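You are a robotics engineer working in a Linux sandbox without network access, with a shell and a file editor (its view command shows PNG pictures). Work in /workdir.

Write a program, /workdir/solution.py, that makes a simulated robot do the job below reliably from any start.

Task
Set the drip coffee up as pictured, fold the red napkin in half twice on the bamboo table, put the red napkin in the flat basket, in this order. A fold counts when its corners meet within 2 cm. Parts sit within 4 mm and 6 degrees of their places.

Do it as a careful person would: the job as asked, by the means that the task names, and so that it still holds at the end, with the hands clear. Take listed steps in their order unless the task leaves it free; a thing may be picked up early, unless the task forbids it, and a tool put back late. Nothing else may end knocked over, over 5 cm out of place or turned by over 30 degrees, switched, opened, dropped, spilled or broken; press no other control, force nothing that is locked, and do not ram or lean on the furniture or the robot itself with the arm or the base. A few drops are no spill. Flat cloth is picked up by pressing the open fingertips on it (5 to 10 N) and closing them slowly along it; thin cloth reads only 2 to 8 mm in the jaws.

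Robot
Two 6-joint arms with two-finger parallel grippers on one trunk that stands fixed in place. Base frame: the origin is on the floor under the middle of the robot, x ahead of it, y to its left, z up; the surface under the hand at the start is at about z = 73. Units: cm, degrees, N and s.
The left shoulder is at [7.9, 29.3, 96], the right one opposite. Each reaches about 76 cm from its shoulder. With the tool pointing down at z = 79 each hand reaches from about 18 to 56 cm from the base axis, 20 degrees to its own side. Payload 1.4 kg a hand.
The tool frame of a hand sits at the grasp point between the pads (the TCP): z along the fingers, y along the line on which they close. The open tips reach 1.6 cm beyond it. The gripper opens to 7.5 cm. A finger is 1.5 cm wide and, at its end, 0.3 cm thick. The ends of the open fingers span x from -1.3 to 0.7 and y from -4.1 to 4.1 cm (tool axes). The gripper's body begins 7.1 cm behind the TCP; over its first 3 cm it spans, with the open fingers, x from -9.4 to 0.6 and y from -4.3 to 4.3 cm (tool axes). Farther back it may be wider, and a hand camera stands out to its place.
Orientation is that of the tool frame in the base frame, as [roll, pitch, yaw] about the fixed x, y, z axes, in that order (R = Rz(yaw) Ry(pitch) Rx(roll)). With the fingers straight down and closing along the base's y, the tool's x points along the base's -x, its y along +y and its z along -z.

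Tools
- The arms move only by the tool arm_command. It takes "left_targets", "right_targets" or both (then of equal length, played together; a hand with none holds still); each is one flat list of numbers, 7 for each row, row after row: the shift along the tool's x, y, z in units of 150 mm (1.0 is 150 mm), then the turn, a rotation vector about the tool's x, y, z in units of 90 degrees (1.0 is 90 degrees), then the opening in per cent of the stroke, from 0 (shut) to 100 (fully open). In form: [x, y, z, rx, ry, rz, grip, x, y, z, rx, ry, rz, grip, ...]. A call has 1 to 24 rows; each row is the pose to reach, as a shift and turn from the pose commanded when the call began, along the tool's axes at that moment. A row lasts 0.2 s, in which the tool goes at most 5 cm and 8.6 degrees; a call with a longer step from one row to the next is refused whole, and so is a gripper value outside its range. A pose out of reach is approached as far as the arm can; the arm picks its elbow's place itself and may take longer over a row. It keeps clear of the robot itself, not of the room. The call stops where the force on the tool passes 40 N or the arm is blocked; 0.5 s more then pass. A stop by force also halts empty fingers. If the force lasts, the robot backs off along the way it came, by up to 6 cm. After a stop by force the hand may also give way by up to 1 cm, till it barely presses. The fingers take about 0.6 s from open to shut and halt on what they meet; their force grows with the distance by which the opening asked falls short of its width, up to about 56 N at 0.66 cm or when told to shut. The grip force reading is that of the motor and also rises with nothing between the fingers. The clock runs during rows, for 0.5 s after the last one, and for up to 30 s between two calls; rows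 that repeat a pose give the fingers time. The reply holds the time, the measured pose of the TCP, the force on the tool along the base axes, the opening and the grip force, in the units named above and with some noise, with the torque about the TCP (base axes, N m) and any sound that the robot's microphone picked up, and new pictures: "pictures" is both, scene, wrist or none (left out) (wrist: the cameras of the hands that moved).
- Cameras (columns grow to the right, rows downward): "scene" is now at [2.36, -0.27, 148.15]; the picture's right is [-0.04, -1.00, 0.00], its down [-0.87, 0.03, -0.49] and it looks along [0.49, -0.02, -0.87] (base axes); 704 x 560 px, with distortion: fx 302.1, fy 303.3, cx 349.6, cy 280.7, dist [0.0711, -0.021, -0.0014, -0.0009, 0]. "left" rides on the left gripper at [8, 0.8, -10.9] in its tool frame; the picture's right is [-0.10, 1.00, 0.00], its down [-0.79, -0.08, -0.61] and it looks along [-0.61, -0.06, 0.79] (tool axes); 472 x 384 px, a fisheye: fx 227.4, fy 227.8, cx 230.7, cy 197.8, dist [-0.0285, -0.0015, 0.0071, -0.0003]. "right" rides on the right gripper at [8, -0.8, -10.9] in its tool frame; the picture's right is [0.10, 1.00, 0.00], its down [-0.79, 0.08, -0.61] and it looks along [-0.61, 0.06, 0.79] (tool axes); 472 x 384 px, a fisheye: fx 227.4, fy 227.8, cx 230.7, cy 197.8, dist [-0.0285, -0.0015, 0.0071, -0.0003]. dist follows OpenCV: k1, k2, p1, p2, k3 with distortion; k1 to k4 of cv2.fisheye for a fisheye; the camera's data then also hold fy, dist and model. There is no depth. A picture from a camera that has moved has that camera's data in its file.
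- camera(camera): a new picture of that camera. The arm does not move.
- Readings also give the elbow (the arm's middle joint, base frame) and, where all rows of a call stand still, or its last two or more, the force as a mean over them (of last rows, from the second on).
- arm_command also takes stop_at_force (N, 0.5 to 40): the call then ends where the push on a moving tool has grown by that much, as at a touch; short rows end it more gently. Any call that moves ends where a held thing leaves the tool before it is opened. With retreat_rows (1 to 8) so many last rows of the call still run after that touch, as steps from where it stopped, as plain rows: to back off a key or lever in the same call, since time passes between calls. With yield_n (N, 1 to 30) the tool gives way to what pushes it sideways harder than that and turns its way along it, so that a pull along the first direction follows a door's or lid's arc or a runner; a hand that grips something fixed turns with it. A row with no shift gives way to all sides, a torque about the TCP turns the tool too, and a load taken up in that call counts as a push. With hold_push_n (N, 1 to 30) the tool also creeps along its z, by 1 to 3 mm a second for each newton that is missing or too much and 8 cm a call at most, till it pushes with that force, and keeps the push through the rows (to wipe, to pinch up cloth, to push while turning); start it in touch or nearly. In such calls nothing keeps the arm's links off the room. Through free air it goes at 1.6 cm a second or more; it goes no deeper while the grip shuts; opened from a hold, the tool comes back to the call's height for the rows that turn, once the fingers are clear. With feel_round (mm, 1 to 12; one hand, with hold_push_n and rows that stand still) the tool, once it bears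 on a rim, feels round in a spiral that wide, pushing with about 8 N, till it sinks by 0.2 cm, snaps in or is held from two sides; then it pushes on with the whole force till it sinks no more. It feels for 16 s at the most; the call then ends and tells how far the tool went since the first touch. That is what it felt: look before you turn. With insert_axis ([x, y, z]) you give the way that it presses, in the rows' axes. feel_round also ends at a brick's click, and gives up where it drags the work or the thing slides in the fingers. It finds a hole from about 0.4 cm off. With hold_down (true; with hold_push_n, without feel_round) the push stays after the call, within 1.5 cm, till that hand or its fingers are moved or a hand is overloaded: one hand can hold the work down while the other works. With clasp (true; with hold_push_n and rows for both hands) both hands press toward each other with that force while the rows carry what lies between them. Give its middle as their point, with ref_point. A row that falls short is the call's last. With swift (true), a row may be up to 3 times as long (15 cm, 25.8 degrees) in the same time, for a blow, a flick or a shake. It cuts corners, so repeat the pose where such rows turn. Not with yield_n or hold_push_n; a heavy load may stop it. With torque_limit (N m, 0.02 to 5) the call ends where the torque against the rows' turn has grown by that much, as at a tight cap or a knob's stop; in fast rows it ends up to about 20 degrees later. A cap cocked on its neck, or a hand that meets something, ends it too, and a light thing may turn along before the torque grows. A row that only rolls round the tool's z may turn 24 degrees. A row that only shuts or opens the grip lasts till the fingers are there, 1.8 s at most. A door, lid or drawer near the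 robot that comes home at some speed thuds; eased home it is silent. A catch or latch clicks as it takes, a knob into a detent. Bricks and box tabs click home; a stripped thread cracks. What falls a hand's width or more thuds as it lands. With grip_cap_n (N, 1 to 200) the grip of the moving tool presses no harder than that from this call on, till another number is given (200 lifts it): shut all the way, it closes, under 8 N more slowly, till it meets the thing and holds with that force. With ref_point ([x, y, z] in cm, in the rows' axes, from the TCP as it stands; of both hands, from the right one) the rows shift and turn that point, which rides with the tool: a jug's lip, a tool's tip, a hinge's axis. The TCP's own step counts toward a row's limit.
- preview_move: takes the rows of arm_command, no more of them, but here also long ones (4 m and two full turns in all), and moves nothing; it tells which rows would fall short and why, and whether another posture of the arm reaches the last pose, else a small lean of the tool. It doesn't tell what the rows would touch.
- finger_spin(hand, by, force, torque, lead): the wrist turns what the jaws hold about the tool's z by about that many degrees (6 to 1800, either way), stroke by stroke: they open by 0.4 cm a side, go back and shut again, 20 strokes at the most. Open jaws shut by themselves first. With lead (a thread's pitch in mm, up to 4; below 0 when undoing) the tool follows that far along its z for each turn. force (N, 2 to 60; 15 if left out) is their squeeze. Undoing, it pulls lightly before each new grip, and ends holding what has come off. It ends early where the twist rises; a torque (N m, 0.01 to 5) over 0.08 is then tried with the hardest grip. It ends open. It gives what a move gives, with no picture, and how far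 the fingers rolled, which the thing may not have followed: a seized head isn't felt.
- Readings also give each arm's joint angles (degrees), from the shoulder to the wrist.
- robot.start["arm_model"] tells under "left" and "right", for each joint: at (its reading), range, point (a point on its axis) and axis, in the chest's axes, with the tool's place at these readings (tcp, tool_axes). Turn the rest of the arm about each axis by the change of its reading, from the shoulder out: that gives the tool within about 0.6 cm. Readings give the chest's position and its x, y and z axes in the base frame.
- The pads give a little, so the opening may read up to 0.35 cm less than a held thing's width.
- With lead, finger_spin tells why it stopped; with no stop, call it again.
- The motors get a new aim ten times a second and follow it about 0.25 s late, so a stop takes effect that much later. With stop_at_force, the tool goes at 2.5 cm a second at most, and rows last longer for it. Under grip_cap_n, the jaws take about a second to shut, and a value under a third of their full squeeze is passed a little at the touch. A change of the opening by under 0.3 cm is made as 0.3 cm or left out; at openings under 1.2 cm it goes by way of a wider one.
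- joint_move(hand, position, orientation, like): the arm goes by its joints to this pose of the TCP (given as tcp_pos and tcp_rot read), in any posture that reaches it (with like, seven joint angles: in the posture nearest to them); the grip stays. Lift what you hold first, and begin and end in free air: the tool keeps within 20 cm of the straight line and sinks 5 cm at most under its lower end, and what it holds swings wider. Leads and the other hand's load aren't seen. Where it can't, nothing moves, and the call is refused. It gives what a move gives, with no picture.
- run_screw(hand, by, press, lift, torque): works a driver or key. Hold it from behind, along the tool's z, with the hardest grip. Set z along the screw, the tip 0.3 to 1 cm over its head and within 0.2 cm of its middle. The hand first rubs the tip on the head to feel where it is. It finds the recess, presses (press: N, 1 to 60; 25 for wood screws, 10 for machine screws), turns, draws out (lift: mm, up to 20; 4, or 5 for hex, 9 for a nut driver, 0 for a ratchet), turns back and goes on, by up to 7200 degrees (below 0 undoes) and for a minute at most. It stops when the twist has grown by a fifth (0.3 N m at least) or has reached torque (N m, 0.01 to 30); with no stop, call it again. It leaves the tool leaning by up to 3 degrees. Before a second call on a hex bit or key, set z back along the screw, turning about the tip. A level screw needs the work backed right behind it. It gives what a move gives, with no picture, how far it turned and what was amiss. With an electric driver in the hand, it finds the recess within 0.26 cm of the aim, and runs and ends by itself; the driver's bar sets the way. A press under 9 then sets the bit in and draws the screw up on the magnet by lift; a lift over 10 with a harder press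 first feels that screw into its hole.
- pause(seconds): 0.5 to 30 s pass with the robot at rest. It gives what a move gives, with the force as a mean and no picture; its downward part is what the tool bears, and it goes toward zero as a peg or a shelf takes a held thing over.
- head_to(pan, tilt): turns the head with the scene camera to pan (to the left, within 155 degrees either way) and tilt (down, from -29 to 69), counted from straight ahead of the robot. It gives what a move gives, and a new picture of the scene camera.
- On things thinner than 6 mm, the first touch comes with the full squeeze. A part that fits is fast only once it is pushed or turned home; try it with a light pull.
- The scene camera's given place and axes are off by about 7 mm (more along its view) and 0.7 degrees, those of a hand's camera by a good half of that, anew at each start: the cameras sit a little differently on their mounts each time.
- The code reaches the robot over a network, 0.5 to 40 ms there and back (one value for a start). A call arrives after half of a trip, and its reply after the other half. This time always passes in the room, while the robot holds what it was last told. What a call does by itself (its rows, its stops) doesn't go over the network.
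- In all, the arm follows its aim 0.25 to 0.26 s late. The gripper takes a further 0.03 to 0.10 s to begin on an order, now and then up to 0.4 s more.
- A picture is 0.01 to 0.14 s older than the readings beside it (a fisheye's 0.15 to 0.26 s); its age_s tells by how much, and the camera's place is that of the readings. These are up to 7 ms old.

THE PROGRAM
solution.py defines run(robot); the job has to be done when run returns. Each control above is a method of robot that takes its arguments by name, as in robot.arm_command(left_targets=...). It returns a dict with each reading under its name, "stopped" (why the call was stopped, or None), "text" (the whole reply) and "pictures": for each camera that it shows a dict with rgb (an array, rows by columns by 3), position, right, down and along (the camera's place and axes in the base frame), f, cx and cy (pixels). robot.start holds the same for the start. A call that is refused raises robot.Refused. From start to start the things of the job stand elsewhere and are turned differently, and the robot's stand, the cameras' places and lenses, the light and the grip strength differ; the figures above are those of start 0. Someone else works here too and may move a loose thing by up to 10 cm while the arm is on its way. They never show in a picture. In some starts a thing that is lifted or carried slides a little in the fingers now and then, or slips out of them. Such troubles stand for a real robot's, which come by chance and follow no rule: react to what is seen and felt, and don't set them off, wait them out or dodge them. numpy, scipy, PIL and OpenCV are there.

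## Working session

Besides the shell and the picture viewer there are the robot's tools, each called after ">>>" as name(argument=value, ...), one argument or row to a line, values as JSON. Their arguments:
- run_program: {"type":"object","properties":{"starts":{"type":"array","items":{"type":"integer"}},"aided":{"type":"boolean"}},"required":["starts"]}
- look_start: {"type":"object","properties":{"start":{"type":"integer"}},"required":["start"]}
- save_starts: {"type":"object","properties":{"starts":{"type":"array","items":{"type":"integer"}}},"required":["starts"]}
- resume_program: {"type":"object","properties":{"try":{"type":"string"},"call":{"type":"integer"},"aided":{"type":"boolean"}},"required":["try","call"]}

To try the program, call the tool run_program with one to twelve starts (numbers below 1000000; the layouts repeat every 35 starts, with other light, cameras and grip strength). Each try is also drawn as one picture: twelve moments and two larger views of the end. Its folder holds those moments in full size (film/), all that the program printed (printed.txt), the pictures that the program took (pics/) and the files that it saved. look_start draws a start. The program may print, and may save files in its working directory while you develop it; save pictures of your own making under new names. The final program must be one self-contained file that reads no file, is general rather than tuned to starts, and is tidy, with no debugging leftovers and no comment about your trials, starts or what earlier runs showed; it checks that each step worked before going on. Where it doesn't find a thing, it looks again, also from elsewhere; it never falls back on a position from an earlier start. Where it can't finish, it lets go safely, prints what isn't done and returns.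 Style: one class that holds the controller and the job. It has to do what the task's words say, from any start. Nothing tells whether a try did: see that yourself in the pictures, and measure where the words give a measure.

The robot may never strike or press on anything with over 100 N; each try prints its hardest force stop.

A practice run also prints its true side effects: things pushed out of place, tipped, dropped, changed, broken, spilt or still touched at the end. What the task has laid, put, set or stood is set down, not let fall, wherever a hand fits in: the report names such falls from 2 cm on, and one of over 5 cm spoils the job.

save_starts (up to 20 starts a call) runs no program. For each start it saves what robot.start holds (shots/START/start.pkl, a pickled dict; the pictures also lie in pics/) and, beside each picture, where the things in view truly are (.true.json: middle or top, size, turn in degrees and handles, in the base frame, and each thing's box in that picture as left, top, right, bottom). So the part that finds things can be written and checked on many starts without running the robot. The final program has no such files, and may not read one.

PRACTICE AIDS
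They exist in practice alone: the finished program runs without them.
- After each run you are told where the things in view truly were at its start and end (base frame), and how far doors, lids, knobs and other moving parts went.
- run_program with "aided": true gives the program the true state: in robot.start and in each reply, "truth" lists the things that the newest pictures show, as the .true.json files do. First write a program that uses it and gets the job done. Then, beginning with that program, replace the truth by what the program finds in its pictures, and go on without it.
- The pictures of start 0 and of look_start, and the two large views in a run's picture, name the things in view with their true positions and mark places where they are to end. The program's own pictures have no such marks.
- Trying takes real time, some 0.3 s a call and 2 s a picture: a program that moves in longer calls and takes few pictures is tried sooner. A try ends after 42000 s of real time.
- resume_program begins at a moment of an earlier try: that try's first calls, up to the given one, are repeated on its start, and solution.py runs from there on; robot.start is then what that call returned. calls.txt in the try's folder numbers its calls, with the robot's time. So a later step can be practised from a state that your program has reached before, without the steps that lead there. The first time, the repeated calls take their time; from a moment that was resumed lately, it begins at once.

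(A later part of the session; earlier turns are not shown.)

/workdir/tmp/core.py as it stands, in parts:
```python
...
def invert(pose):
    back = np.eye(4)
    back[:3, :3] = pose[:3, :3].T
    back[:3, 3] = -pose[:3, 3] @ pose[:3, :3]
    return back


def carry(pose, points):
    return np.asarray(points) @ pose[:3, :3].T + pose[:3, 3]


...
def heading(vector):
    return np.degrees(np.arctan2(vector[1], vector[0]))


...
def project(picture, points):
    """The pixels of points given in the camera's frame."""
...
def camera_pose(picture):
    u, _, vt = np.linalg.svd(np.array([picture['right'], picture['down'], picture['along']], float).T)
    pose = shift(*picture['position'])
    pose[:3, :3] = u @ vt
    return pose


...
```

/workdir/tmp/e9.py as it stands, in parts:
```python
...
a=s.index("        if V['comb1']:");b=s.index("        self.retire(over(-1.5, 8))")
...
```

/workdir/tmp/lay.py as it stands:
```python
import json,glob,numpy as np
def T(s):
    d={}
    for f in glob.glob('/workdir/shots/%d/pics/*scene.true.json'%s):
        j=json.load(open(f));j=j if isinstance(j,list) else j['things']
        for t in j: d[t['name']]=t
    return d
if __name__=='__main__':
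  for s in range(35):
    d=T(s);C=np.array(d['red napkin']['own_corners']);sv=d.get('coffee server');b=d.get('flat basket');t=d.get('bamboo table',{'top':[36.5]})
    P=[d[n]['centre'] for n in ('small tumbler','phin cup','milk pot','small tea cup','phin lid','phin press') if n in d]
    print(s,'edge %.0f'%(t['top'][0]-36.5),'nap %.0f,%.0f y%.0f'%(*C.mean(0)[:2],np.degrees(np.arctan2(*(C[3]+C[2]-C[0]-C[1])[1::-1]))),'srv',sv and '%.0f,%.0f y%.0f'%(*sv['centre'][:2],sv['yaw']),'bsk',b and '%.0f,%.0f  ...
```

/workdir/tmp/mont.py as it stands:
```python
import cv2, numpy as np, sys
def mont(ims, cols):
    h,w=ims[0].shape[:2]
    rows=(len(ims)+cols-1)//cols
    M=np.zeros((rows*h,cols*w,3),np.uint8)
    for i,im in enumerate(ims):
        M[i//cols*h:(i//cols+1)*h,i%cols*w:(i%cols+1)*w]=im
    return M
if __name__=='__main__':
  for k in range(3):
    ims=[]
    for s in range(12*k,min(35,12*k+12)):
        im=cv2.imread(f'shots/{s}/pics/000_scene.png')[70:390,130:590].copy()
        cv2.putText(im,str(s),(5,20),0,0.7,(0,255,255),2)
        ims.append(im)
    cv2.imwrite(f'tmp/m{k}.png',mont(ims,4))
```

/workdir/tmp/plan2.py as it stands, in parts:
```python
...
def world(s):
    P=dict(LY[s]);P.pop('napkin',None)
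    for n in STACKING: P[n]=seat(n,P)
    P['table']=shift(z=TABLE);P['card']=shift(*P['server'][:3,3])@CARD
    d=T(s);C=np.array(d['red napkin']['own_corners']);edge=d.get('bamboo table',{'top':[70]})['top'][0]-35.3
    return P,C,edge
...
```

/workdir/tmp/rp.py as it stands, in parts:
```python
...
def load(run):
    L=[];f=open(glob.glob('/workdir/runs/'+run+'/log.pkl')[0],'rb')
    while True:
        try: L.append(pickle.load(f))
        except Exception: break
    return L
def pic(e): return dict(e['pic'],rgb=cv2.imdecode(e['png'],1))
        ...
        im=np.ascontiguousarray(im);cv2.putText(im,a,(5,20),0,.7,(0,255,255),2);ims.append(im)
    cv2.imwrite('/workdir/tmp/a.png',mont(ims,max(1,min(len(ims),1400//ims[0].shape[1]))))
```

```bash
cd /workdir/tmp; cat plan2.py | head -30; python3 - <<'E'
from plan2 import *
import core
for k in range(35):
    P,C,edge=world(k);print(k,'edge %.1f'%edge,'C',np.round(C[:,:2]).astype(int).tolist(),'gap %.1f'%(C[:2,0].min()-edge),'yaw %.0f'%heading(C[2:].sum(0)-C[:2].sum(0)),'srv',P['server'][:2,3].round(),'bas',P['basket'][:2,3].round(),'%.0f'%((heading(P['basket'][:2,0])+45)%90-45))
E
grep -n '@ level' ../runs/038_start796/out.txt | head -9
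```

```text
import sys,pickle,time;sys.path.insert(0,'/workdir/tmp')
from core import *
from lay import T
np.set_printoptions(precision=0,suppress=True,linewidth=200)
LY=pickle.load(open('/workdir/tmp/layouts.pkl','rb'))
def world(s):
    P=dict(LY[s]);P.pop('napkin',None)
    for n in STACKING: P[n]=seat(n,P)
    P['table']=shift(z=TABLE);P['card']=shift(*P['server'][:3,3])@CARD
    d=T(s);C=np.array(d['red napkin']['own_corners']);edge=d.get('bamboo table',{'top':[70]})['top'][0]-35.3
    return P,C,edge
if __name__=='__main__':
  for s in map(int,sys.argv[1:]):
    P,C,edge=world(s);H=side_frame(C[0],C[1]);t0=time.time()
    print('layout',s,'edge',edge,'near',C[:2,:2].ravel())
    for hand in SIDE:
        for f in (1,-1):
            r=[ease(corner_aims(H,x,z,27,{hand:f}),P,level=[hand]*(z==0))[1:] for x,z in ((1.5,0),(8,31))]
            print('  pinch1',hand,f,[(t[hand],round(c,1)) for t,c in r])
    for th in (0,20,40):
        S=flat_frame([0,0],th-90);pts=np.array([[x,y,0] for x in (0,9,19) for y in (-15,-7,0,7,15)])
        S=shift(max(edge+2,26)-carry(S,pts)[:,0].min(),-10)@S
        while distance(np.column_stack([carry(S,pts),0*pts[:,0]]),'server',P['server'])<2.5 or S[1,3]<P['server'][1,3]+10: S=shift(y=1)@S
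        out=[];g=None
        for x,z in ((-3,31),(18,11),(2,1)):
            _,g,c=ease(corner_aims(S,x,z,27,{'left':1,'right':1}),P,g);out.append((g['left'],g['right'],round(c,1)))
        print(' th',th,S[:2,3],*out)
        E=S@shift(7.2,-15)@turn(2,90)
        for fl,fr in itertools.product((1,-1),(1,-1)):
            out=[];g=None
0 edge 24.7 C [[30, 35], [32, 5], [62, 6], [61, 36]] gap 5.6 yaw 2 srv [55. -6.] bas [ 44. -31.] -1
1 edge 29.7 C [[35, 25], [38, -5], [68, -2], [65, 28]] gap 5.1 yaw 5 srv [ 62. -20.] bas [ 48. -43.] -1
2 edge 29.7 C [[31, 38], [30, 8], [60, 6], [62, 36]] gap 0.4 yaw -4 srv [61. -5.] bas [ 45. -33.] -9
3 edge 29.7 C [[34, 33], [35, 2], [65, 3], [64, 33]] gap 4.1 yaw 1 srv [ 62. -14.] bas [ 54. -38.] -2
4 edge 29.7 C [[36, 38], [35, 8], [65, 6], [66, 36]] gap 5.1 yaw -3 srv [67. -5.] bas [ 46. -33.] 5
5 edge 34.7 C [[44, 29], [42, -2], [73, -3], [74, 27]] gap 7.8 yaw -3 srv [ 70. -15.] bas [ 54. -43.] 0
6 edge 24.7 C [[29, 23], [30, -7], [60, -7], [60, 23]] gap 4.6 yaw -0 srv [ 56. -23.] bas [ 43. -47.] 5
7 edge 19.7 C [[23, 23], [21, -7], [51, -9], [53, 21]] gap 1.3 yaw -4 srv [ 52. -24.] bas [ 36. -48.] -1
8 edge 19.7 C [[26, 30], [28, 0], [58, 2], [56, 32]] gap 6.4 yaw 3 srv [ 51. -16.] bas [ 38. -38.] -3
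9 edge 34.7 C [[39, 23], [36, -7], [66, -10], [69, 20]] gap 1.6 yaw -6 srv [ 64. -24.] bas [ 54. -48.] -4
10 edge 29.7 C [[33, 39], [32, 8], [63, 8], [63, 38]] gap 2.7 yaw -2 srv [66. -6.] bas [ 46. -33.] -2
11 edge 24.7 C [[28, 39], [26, 9], [57, 7], [58, 37]] gap 1.8 yaw -3 srv [56. -7.] bas [ 42. -33.] 2
12 edge 29.7 C [[33, 27], [33, -3], [63, -4], [64, 26]] gap 3.1 yaw -2 srv [ 61. -18.] bas [ 46. -42.] 0
13 edge 29.7 C [[35, 42], [34, 12], [65, 11], [65, 41]] gap 4.6 yaw -2 srv [58. -5.] bas [ 50. -29.] 0
14 edge 29.7 C [[36, 34], [35, 4], [66, 2], [67, 32]] gap 5.5 yaw -3 srv [ 60. -14.] bas [ 51. -38.] -3
15 edge 29.7 C [[32, 36], [33, 6], [63, 6], [63, 36]] gap 2.6 yaw 0 srv [60. -4.] bas [ 55. -33.] 2
16 edge 34.7 C [[41, 24], [39, -6], [69, -9], [71, 21]] gap 4.2 yaw -5 srv [ 66. -25.] bas [ 54. -48.] 7
17 edge 34.7 C [[40, 27], [39, -4], [70, -4], [70, 26]] gap 4.6 yaw -2 srv [ 66. -22.] bas [ 51. -43.] 4
18 edge 34.7 C [[42, 37], [44, 7], [74, 8], [72, 38]] gap 7.4 yaw 2 srv [ 67. -10.] bas [ 52. -33.] 2
19 edge 24.7 C [[29, 31], [32, 1], [62, 3], [60, 33]] gap 4.7 yaw 4 srv [ 62. -14.] bas [ 41. -37.] 0
20 edge 24.7 C [[29, 38], [26, 8], [56, 4], [59, 34]] gap 1.0 yaw -7 srv [54. -9.] bas [ 38. -33.] -1
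21 edge 29.7 C [[31, 27], [32, -3], [63, -2], [62, 28]] gap 1.6 yaw 1 srv [ 60. -15.] bas [ 48. -42.] 5
22 edge 34.7 C [[44, 38], [41, 8], [71, 5], [74, 35]] gap 6.2 yaw -7 srv [65. -8.] bas [ 54. -33.] -2
23 edge 29.7 C [[32, 22], [33, -8], [63, -8], [62, 22]] gap 2.3 yaw 0 srv [ 64. -24.] bas [ 51. -47.] 3
24 edge 34.7 C [[43, 28], [39, -2], [69, -6], [73, 24]] gap 4.0 yaw -9 srv [ 67. -19.] bas [ 58. -43.] 3
25 edge 34.7 C [[42, 33], [42, 3], [72, 2], [72, 32]] gap 6.9 yaw -2 srv [ 65. -11.] bas [ 52. -38.] 7
26 edge 24.7 C [[26, 27], [25, -3], [56, -4], [56, 26]] gap 0.5 yaw -2 srv [ 55. -18.] bas [ 44. -43.] 2
27 edge 34.7 C [[40, 27], [39, -4], [70, -4], [70, 26]] gap 4.6 yaw -2 srv [ 66. -21.] bas [ 55. -42.] 2
28 edge 29.7 C [[38, 44], [38, 13], [68, 12], [69, 42]] gap 8.2 yaw -2 srv [62. -2.] bas [ 60. -28.] 8
29 edge 19.7 C [[22, 29], [22, -2], [52, -2], [52, 28]] gap 2.1 yaw -0 srv [ 50. -18.] bas [ 39. -43.] 1
30 edge 34.7 C [[40, 33], [40, 3], [70, 2], [70, 32]] gap 5.1 yaw -2 srv [ 66. -15.] bas [ 53. -37.] -2
31 edge 34.7 C [[43, 28], [40, -2], [70, -5], [73, 25]] gap 5.2 yaw -7 srv [ 68. -16.] bas [ 52. -42.] -2
32 edge 29.7 C [[31, 33], [32, 2], [62, 3], [62, 33]] gap 1.4 yaw 0 srv [ 63. -13.] bas [ 46. -37.] 0
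33 edge 24.7 C [[33, 28], [33, -2], [63, -3], [64, 27]] gap 7.9 yaw -3 srv [ 61. -22.] bas [ 41. -43.] 5
34 edge 29.7 C [[35, 32], [34, 2], [65, 1], [65, 31]] gap 4.6 yaw -2 srv [ 60. -13.] bas [ 46. -38.] -4
268:@ level l 0.96 F10>-1.2 r 0.98 F8>-1.2
271:@ level l 0.94 F8>-1.2 r 0.80 F7>-1.2
274:@ level l 0.66 F9>-0.0 r 1.03 F9>-1.2
277:@ level l 0.96 F10>-1.2 r 0.83 F9>-1.2
280:@ level l 1.13 F10>-1.2 r 0.92 F9>-1.2
283:@ level l 0.66 F10>-0.0 r 1.01 F9>-1.2
286:@ level l 0.77 F9>-1.2 r 0.80 F9>-1.2
289:@ level l 1.08 F9>-1.2 r 0.97 F9>-1.2
385:@ level l -0.83 F8>1.2
```

```bash
cd /workdir/tmp; cat > f13.py <<'E'
# f13.py cam step tags runs: zoomed wrist pictures, one row per run (two runs a row if few tags)
from rp import *
cam=sys.argv[1];ims=[];tags=sys.argv[2].split(':')[1].split(',')
for run in sys.argv[3:]:
    L=[e for e in load(run.replace('_','_start')) if e['where'].startswith(sys.argv[2].split(':')[0]) and e['cam'][0]==cam]
    for i in tags:
        if i.lstrip('-').isdigit(): e=L[int(i)]
        else:
            w,_,o=i.partition('@');e=L[max(k for k,e in enumerate(L) if e['where'].endswith(w))+int(o or 0)]
        im=cv2.resize(pic(e)['rgb'][...,::-1][95:215,150:320][::-1,::-1],None,fx=1.75,fy=1.75,interpolation=cv2.INTER_CUBIC)
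        cv2.putText(im,'%s:%d'%(run[4:],e['i']),(3,14),0,.5,(0,0,0),2);ims.append(im)
cv2.imwrite('/workdir/tmp/a.png',mont(ims,len(tags)*max(1,6//len(tags))))
E
python3 f13.py r first:open_toward@-1,open_toward,open_toward@1 038_770 038_772 038_773 038_776 038_778 038_779 038_783 038_786 038_792 038_777
```

```text
(no output)
```

View /workdir/tmp/a.png

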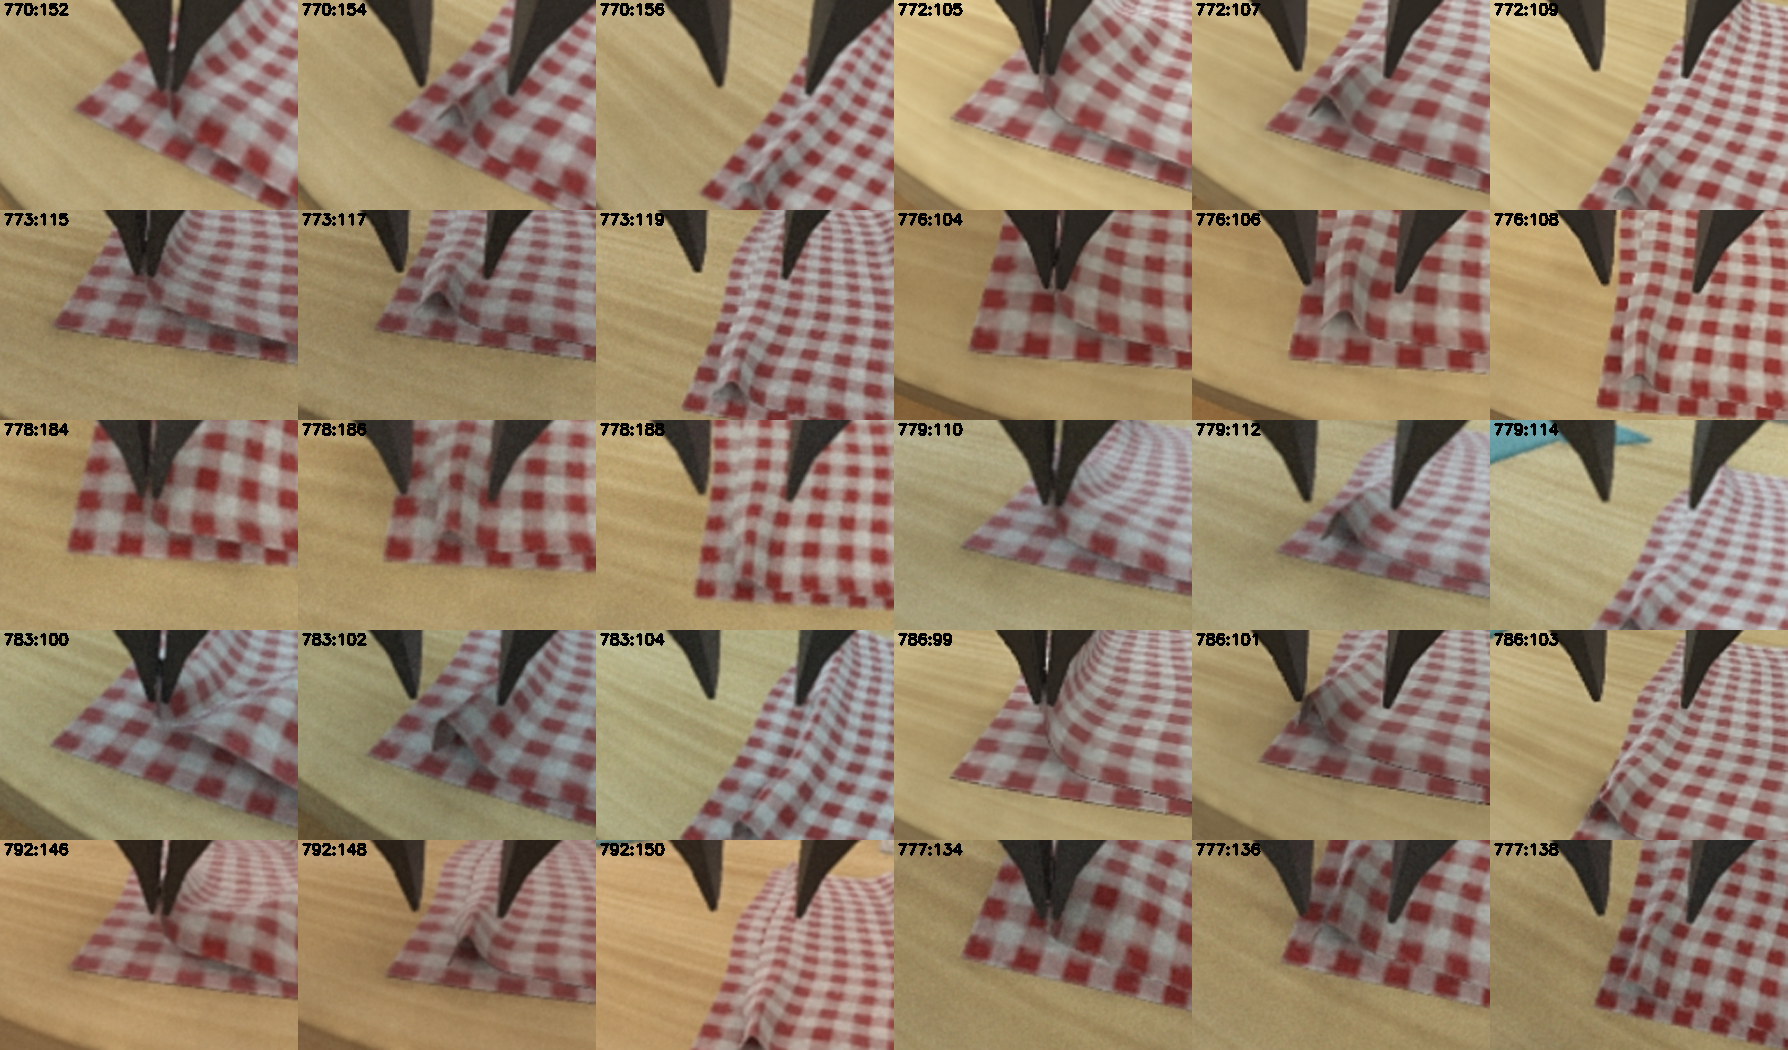

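```bash
cd /workdir
cat tmp/ed.py; grep -n "def tips_pose" -A8 src/*.py; grep -n "def tool_pose" -A6 src/*.py;  grep -n "^TIPS\|^CORNERS\|'basket'" src/10_geom.py src/20_shapes.py src/30_vision.py src/40_plan.py
```

```text
import os
def sub(f,a,b,n=1):
    f=os.path.join('/workdir',f);s=open(f).read();assert a in s,(f,a);assert n==0 or s.count(a)==n,(f,a,s.count(a));open(f,'w').write(s.replace(a,b))
src/40_plan.py:46:def tips_pose(spot, yaw, lean, roll=0.0):
src/40_plan.py-47-    """The tool's pose with its fingertips at a spot; a roll tilts it sideways."""
src/40_plan.py-48-    return shift(*spot) @ turn(2, yaw) @ turn(0, roll) @ turn(1, 180 - lean) @ shift(*-TIPS)
src/40_plan.py-49-
src/40_plan.py-50-
src/40_plan.py-51-def distance(balls, name, pose):
src/40_plan.py-52-    """The least distance of balls (x, y, z, radius in the last axis) from a thing."""
src/40_plan.py-53-    points = carry(invert(pose), balls[..., :3])
src/40_plan.py-54-    least = np.inf
src/10_geom.py:72:def tool_pose(point, yaw, lean=0.0):
src/10_geom.py-73-    """Fingers down, then leaning so that they point toward the heading yaw."""
src/10_geom.py-74-    return shift(*point) @ turn(2, yaw) @ turn(1, 180 - lean)
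src/10_geom.py-75-
src/10_geom.py-76-
src/10_geom.py-77-FLANGE_TO_TOOL = shift(16.63, 0, -4.4) @ turn(1, 90)
src/10_geom.py-78-
src/20_shapes.py:32:    'basket': [(WICKER, 1, 1.7, 0.16, 0, 0, 8.23, 8.23), (WICKER, -1, 1.45, 2.15, 0, 0, 8.3, 8.3)],
src/20_shapes.py:50:CORNERS = np.array([[-15.44, 15.12, 0.15], [-14.91, -15.12, 0.15], [15.45, -15.12, 0.15], [14.9, 15.12, 0.15]])
src/20_shapes.py:58:    'basket': [(3.0, 0.4, 0.72, -0.05, 0.02), (6.0, 0.4, 0.72, -0.05, 0.02)],
src/40_plan.py:12:TIPS = np.array([0.2, 0, TIP])
src/40_plan.py:16:SLABS = {'server': [(2.07, 0, RING_TOP, 6.4, 4.7)], 'basket': [(1.5, 0, 2.4, 8.5, 8.5)],
```

```bash
cd /workdir/tmp; python3 - <<'E'
from rp import *
ims=[]
for k in (770,772,773,776,777,778,779,783,786,792,796,799):
    L=load('038_start%d'%k);i=max(i for i,e in enumerate(L) if e['where'].startswith('second'))+1;e=L[i];p=pic(e)
    u=project(p,carry(invert(camera_pose(p)),e['state']['truth']['red napkin']['centre']))
    im=cv2.resize(cv2.getRectSubPix(np.ascontiguousarray(p['rgb'][...,::-1]),(100,90),tuple(u)),(400,360),interpolation=cv2.INTER_CUBIC)
    cv2.putText(im,str(k),(3,14),0,.5,(0,255,255),1);ims.append(im)
cv2.imwrite('a.png',mont(ims,4))
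E
```

```text
(no output)
```

View /workdir/tmp/a.png

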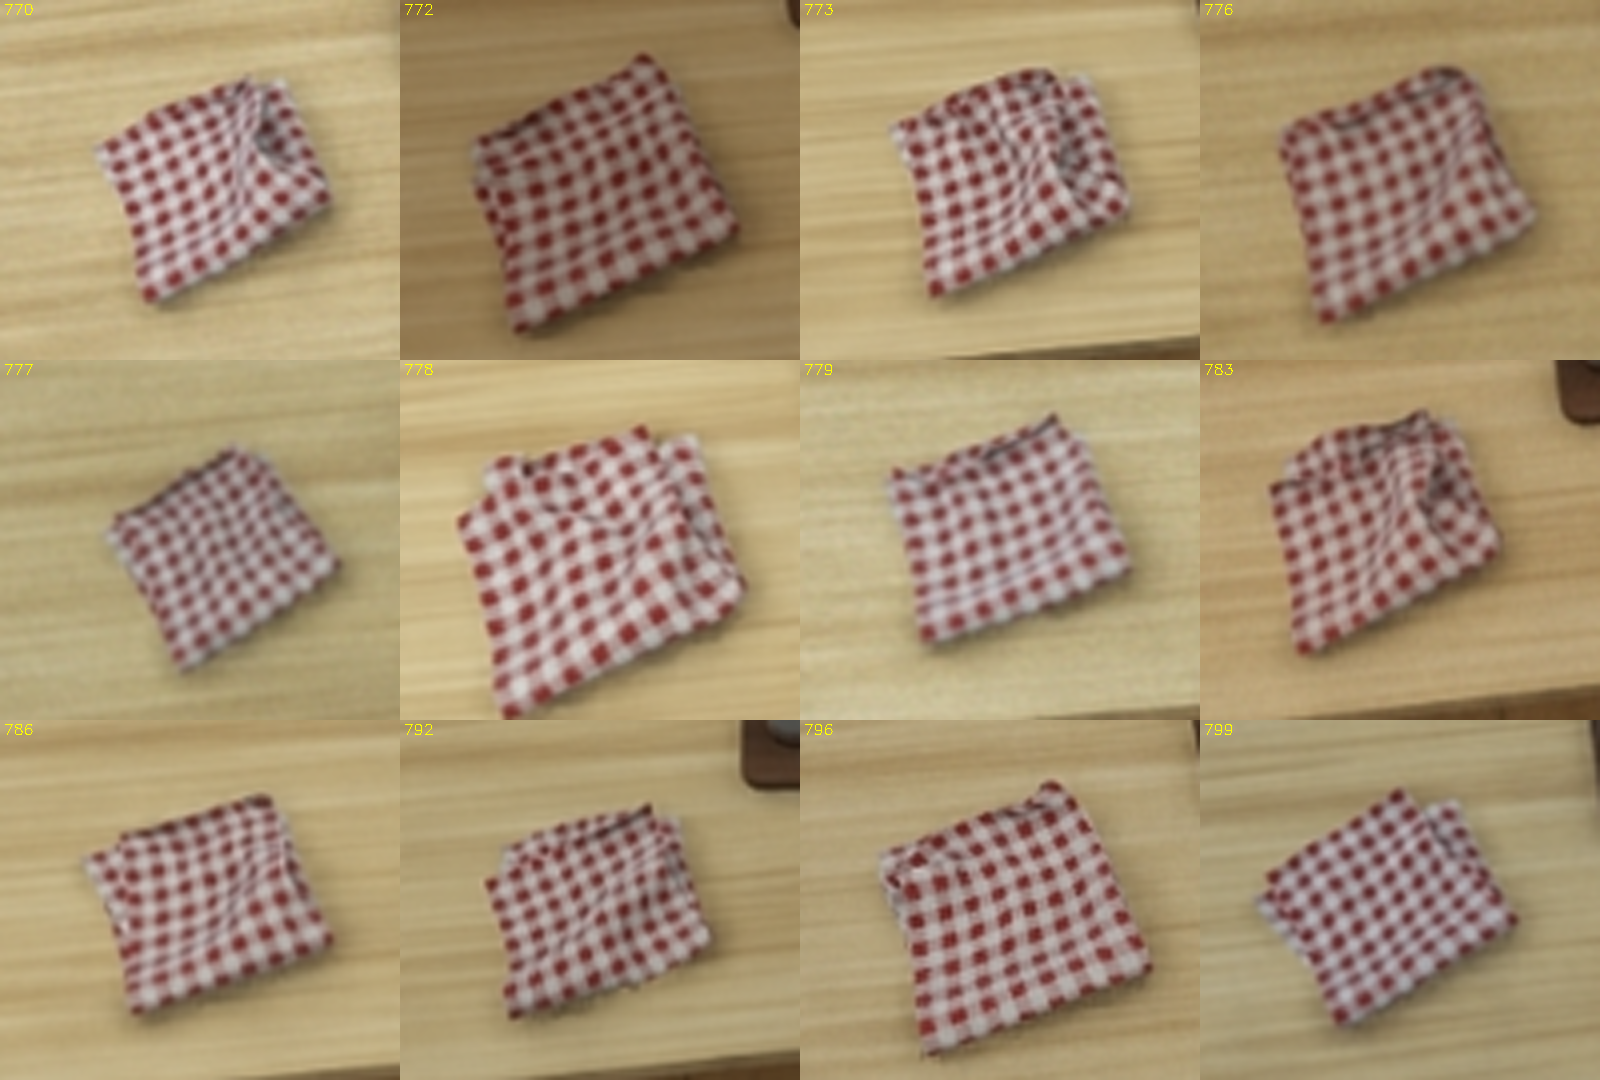

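```bash
cd /workdir/tmp; sed -i 's/\[95:215,150:320\]\[::-1,::-1\],None,fx=1.75,fy=1.75/[80:230,130:340][::-1,::-1],None,fx=1.42,fy=1.42/' f13.py; python3 f13.py r second:pressed@-1,pressed,pressed@2,open_toward@-1,open_toward,open_toward@1 038_770 038_773 038_783 038_778 038_772 038_779
```

```text
(no output)
```

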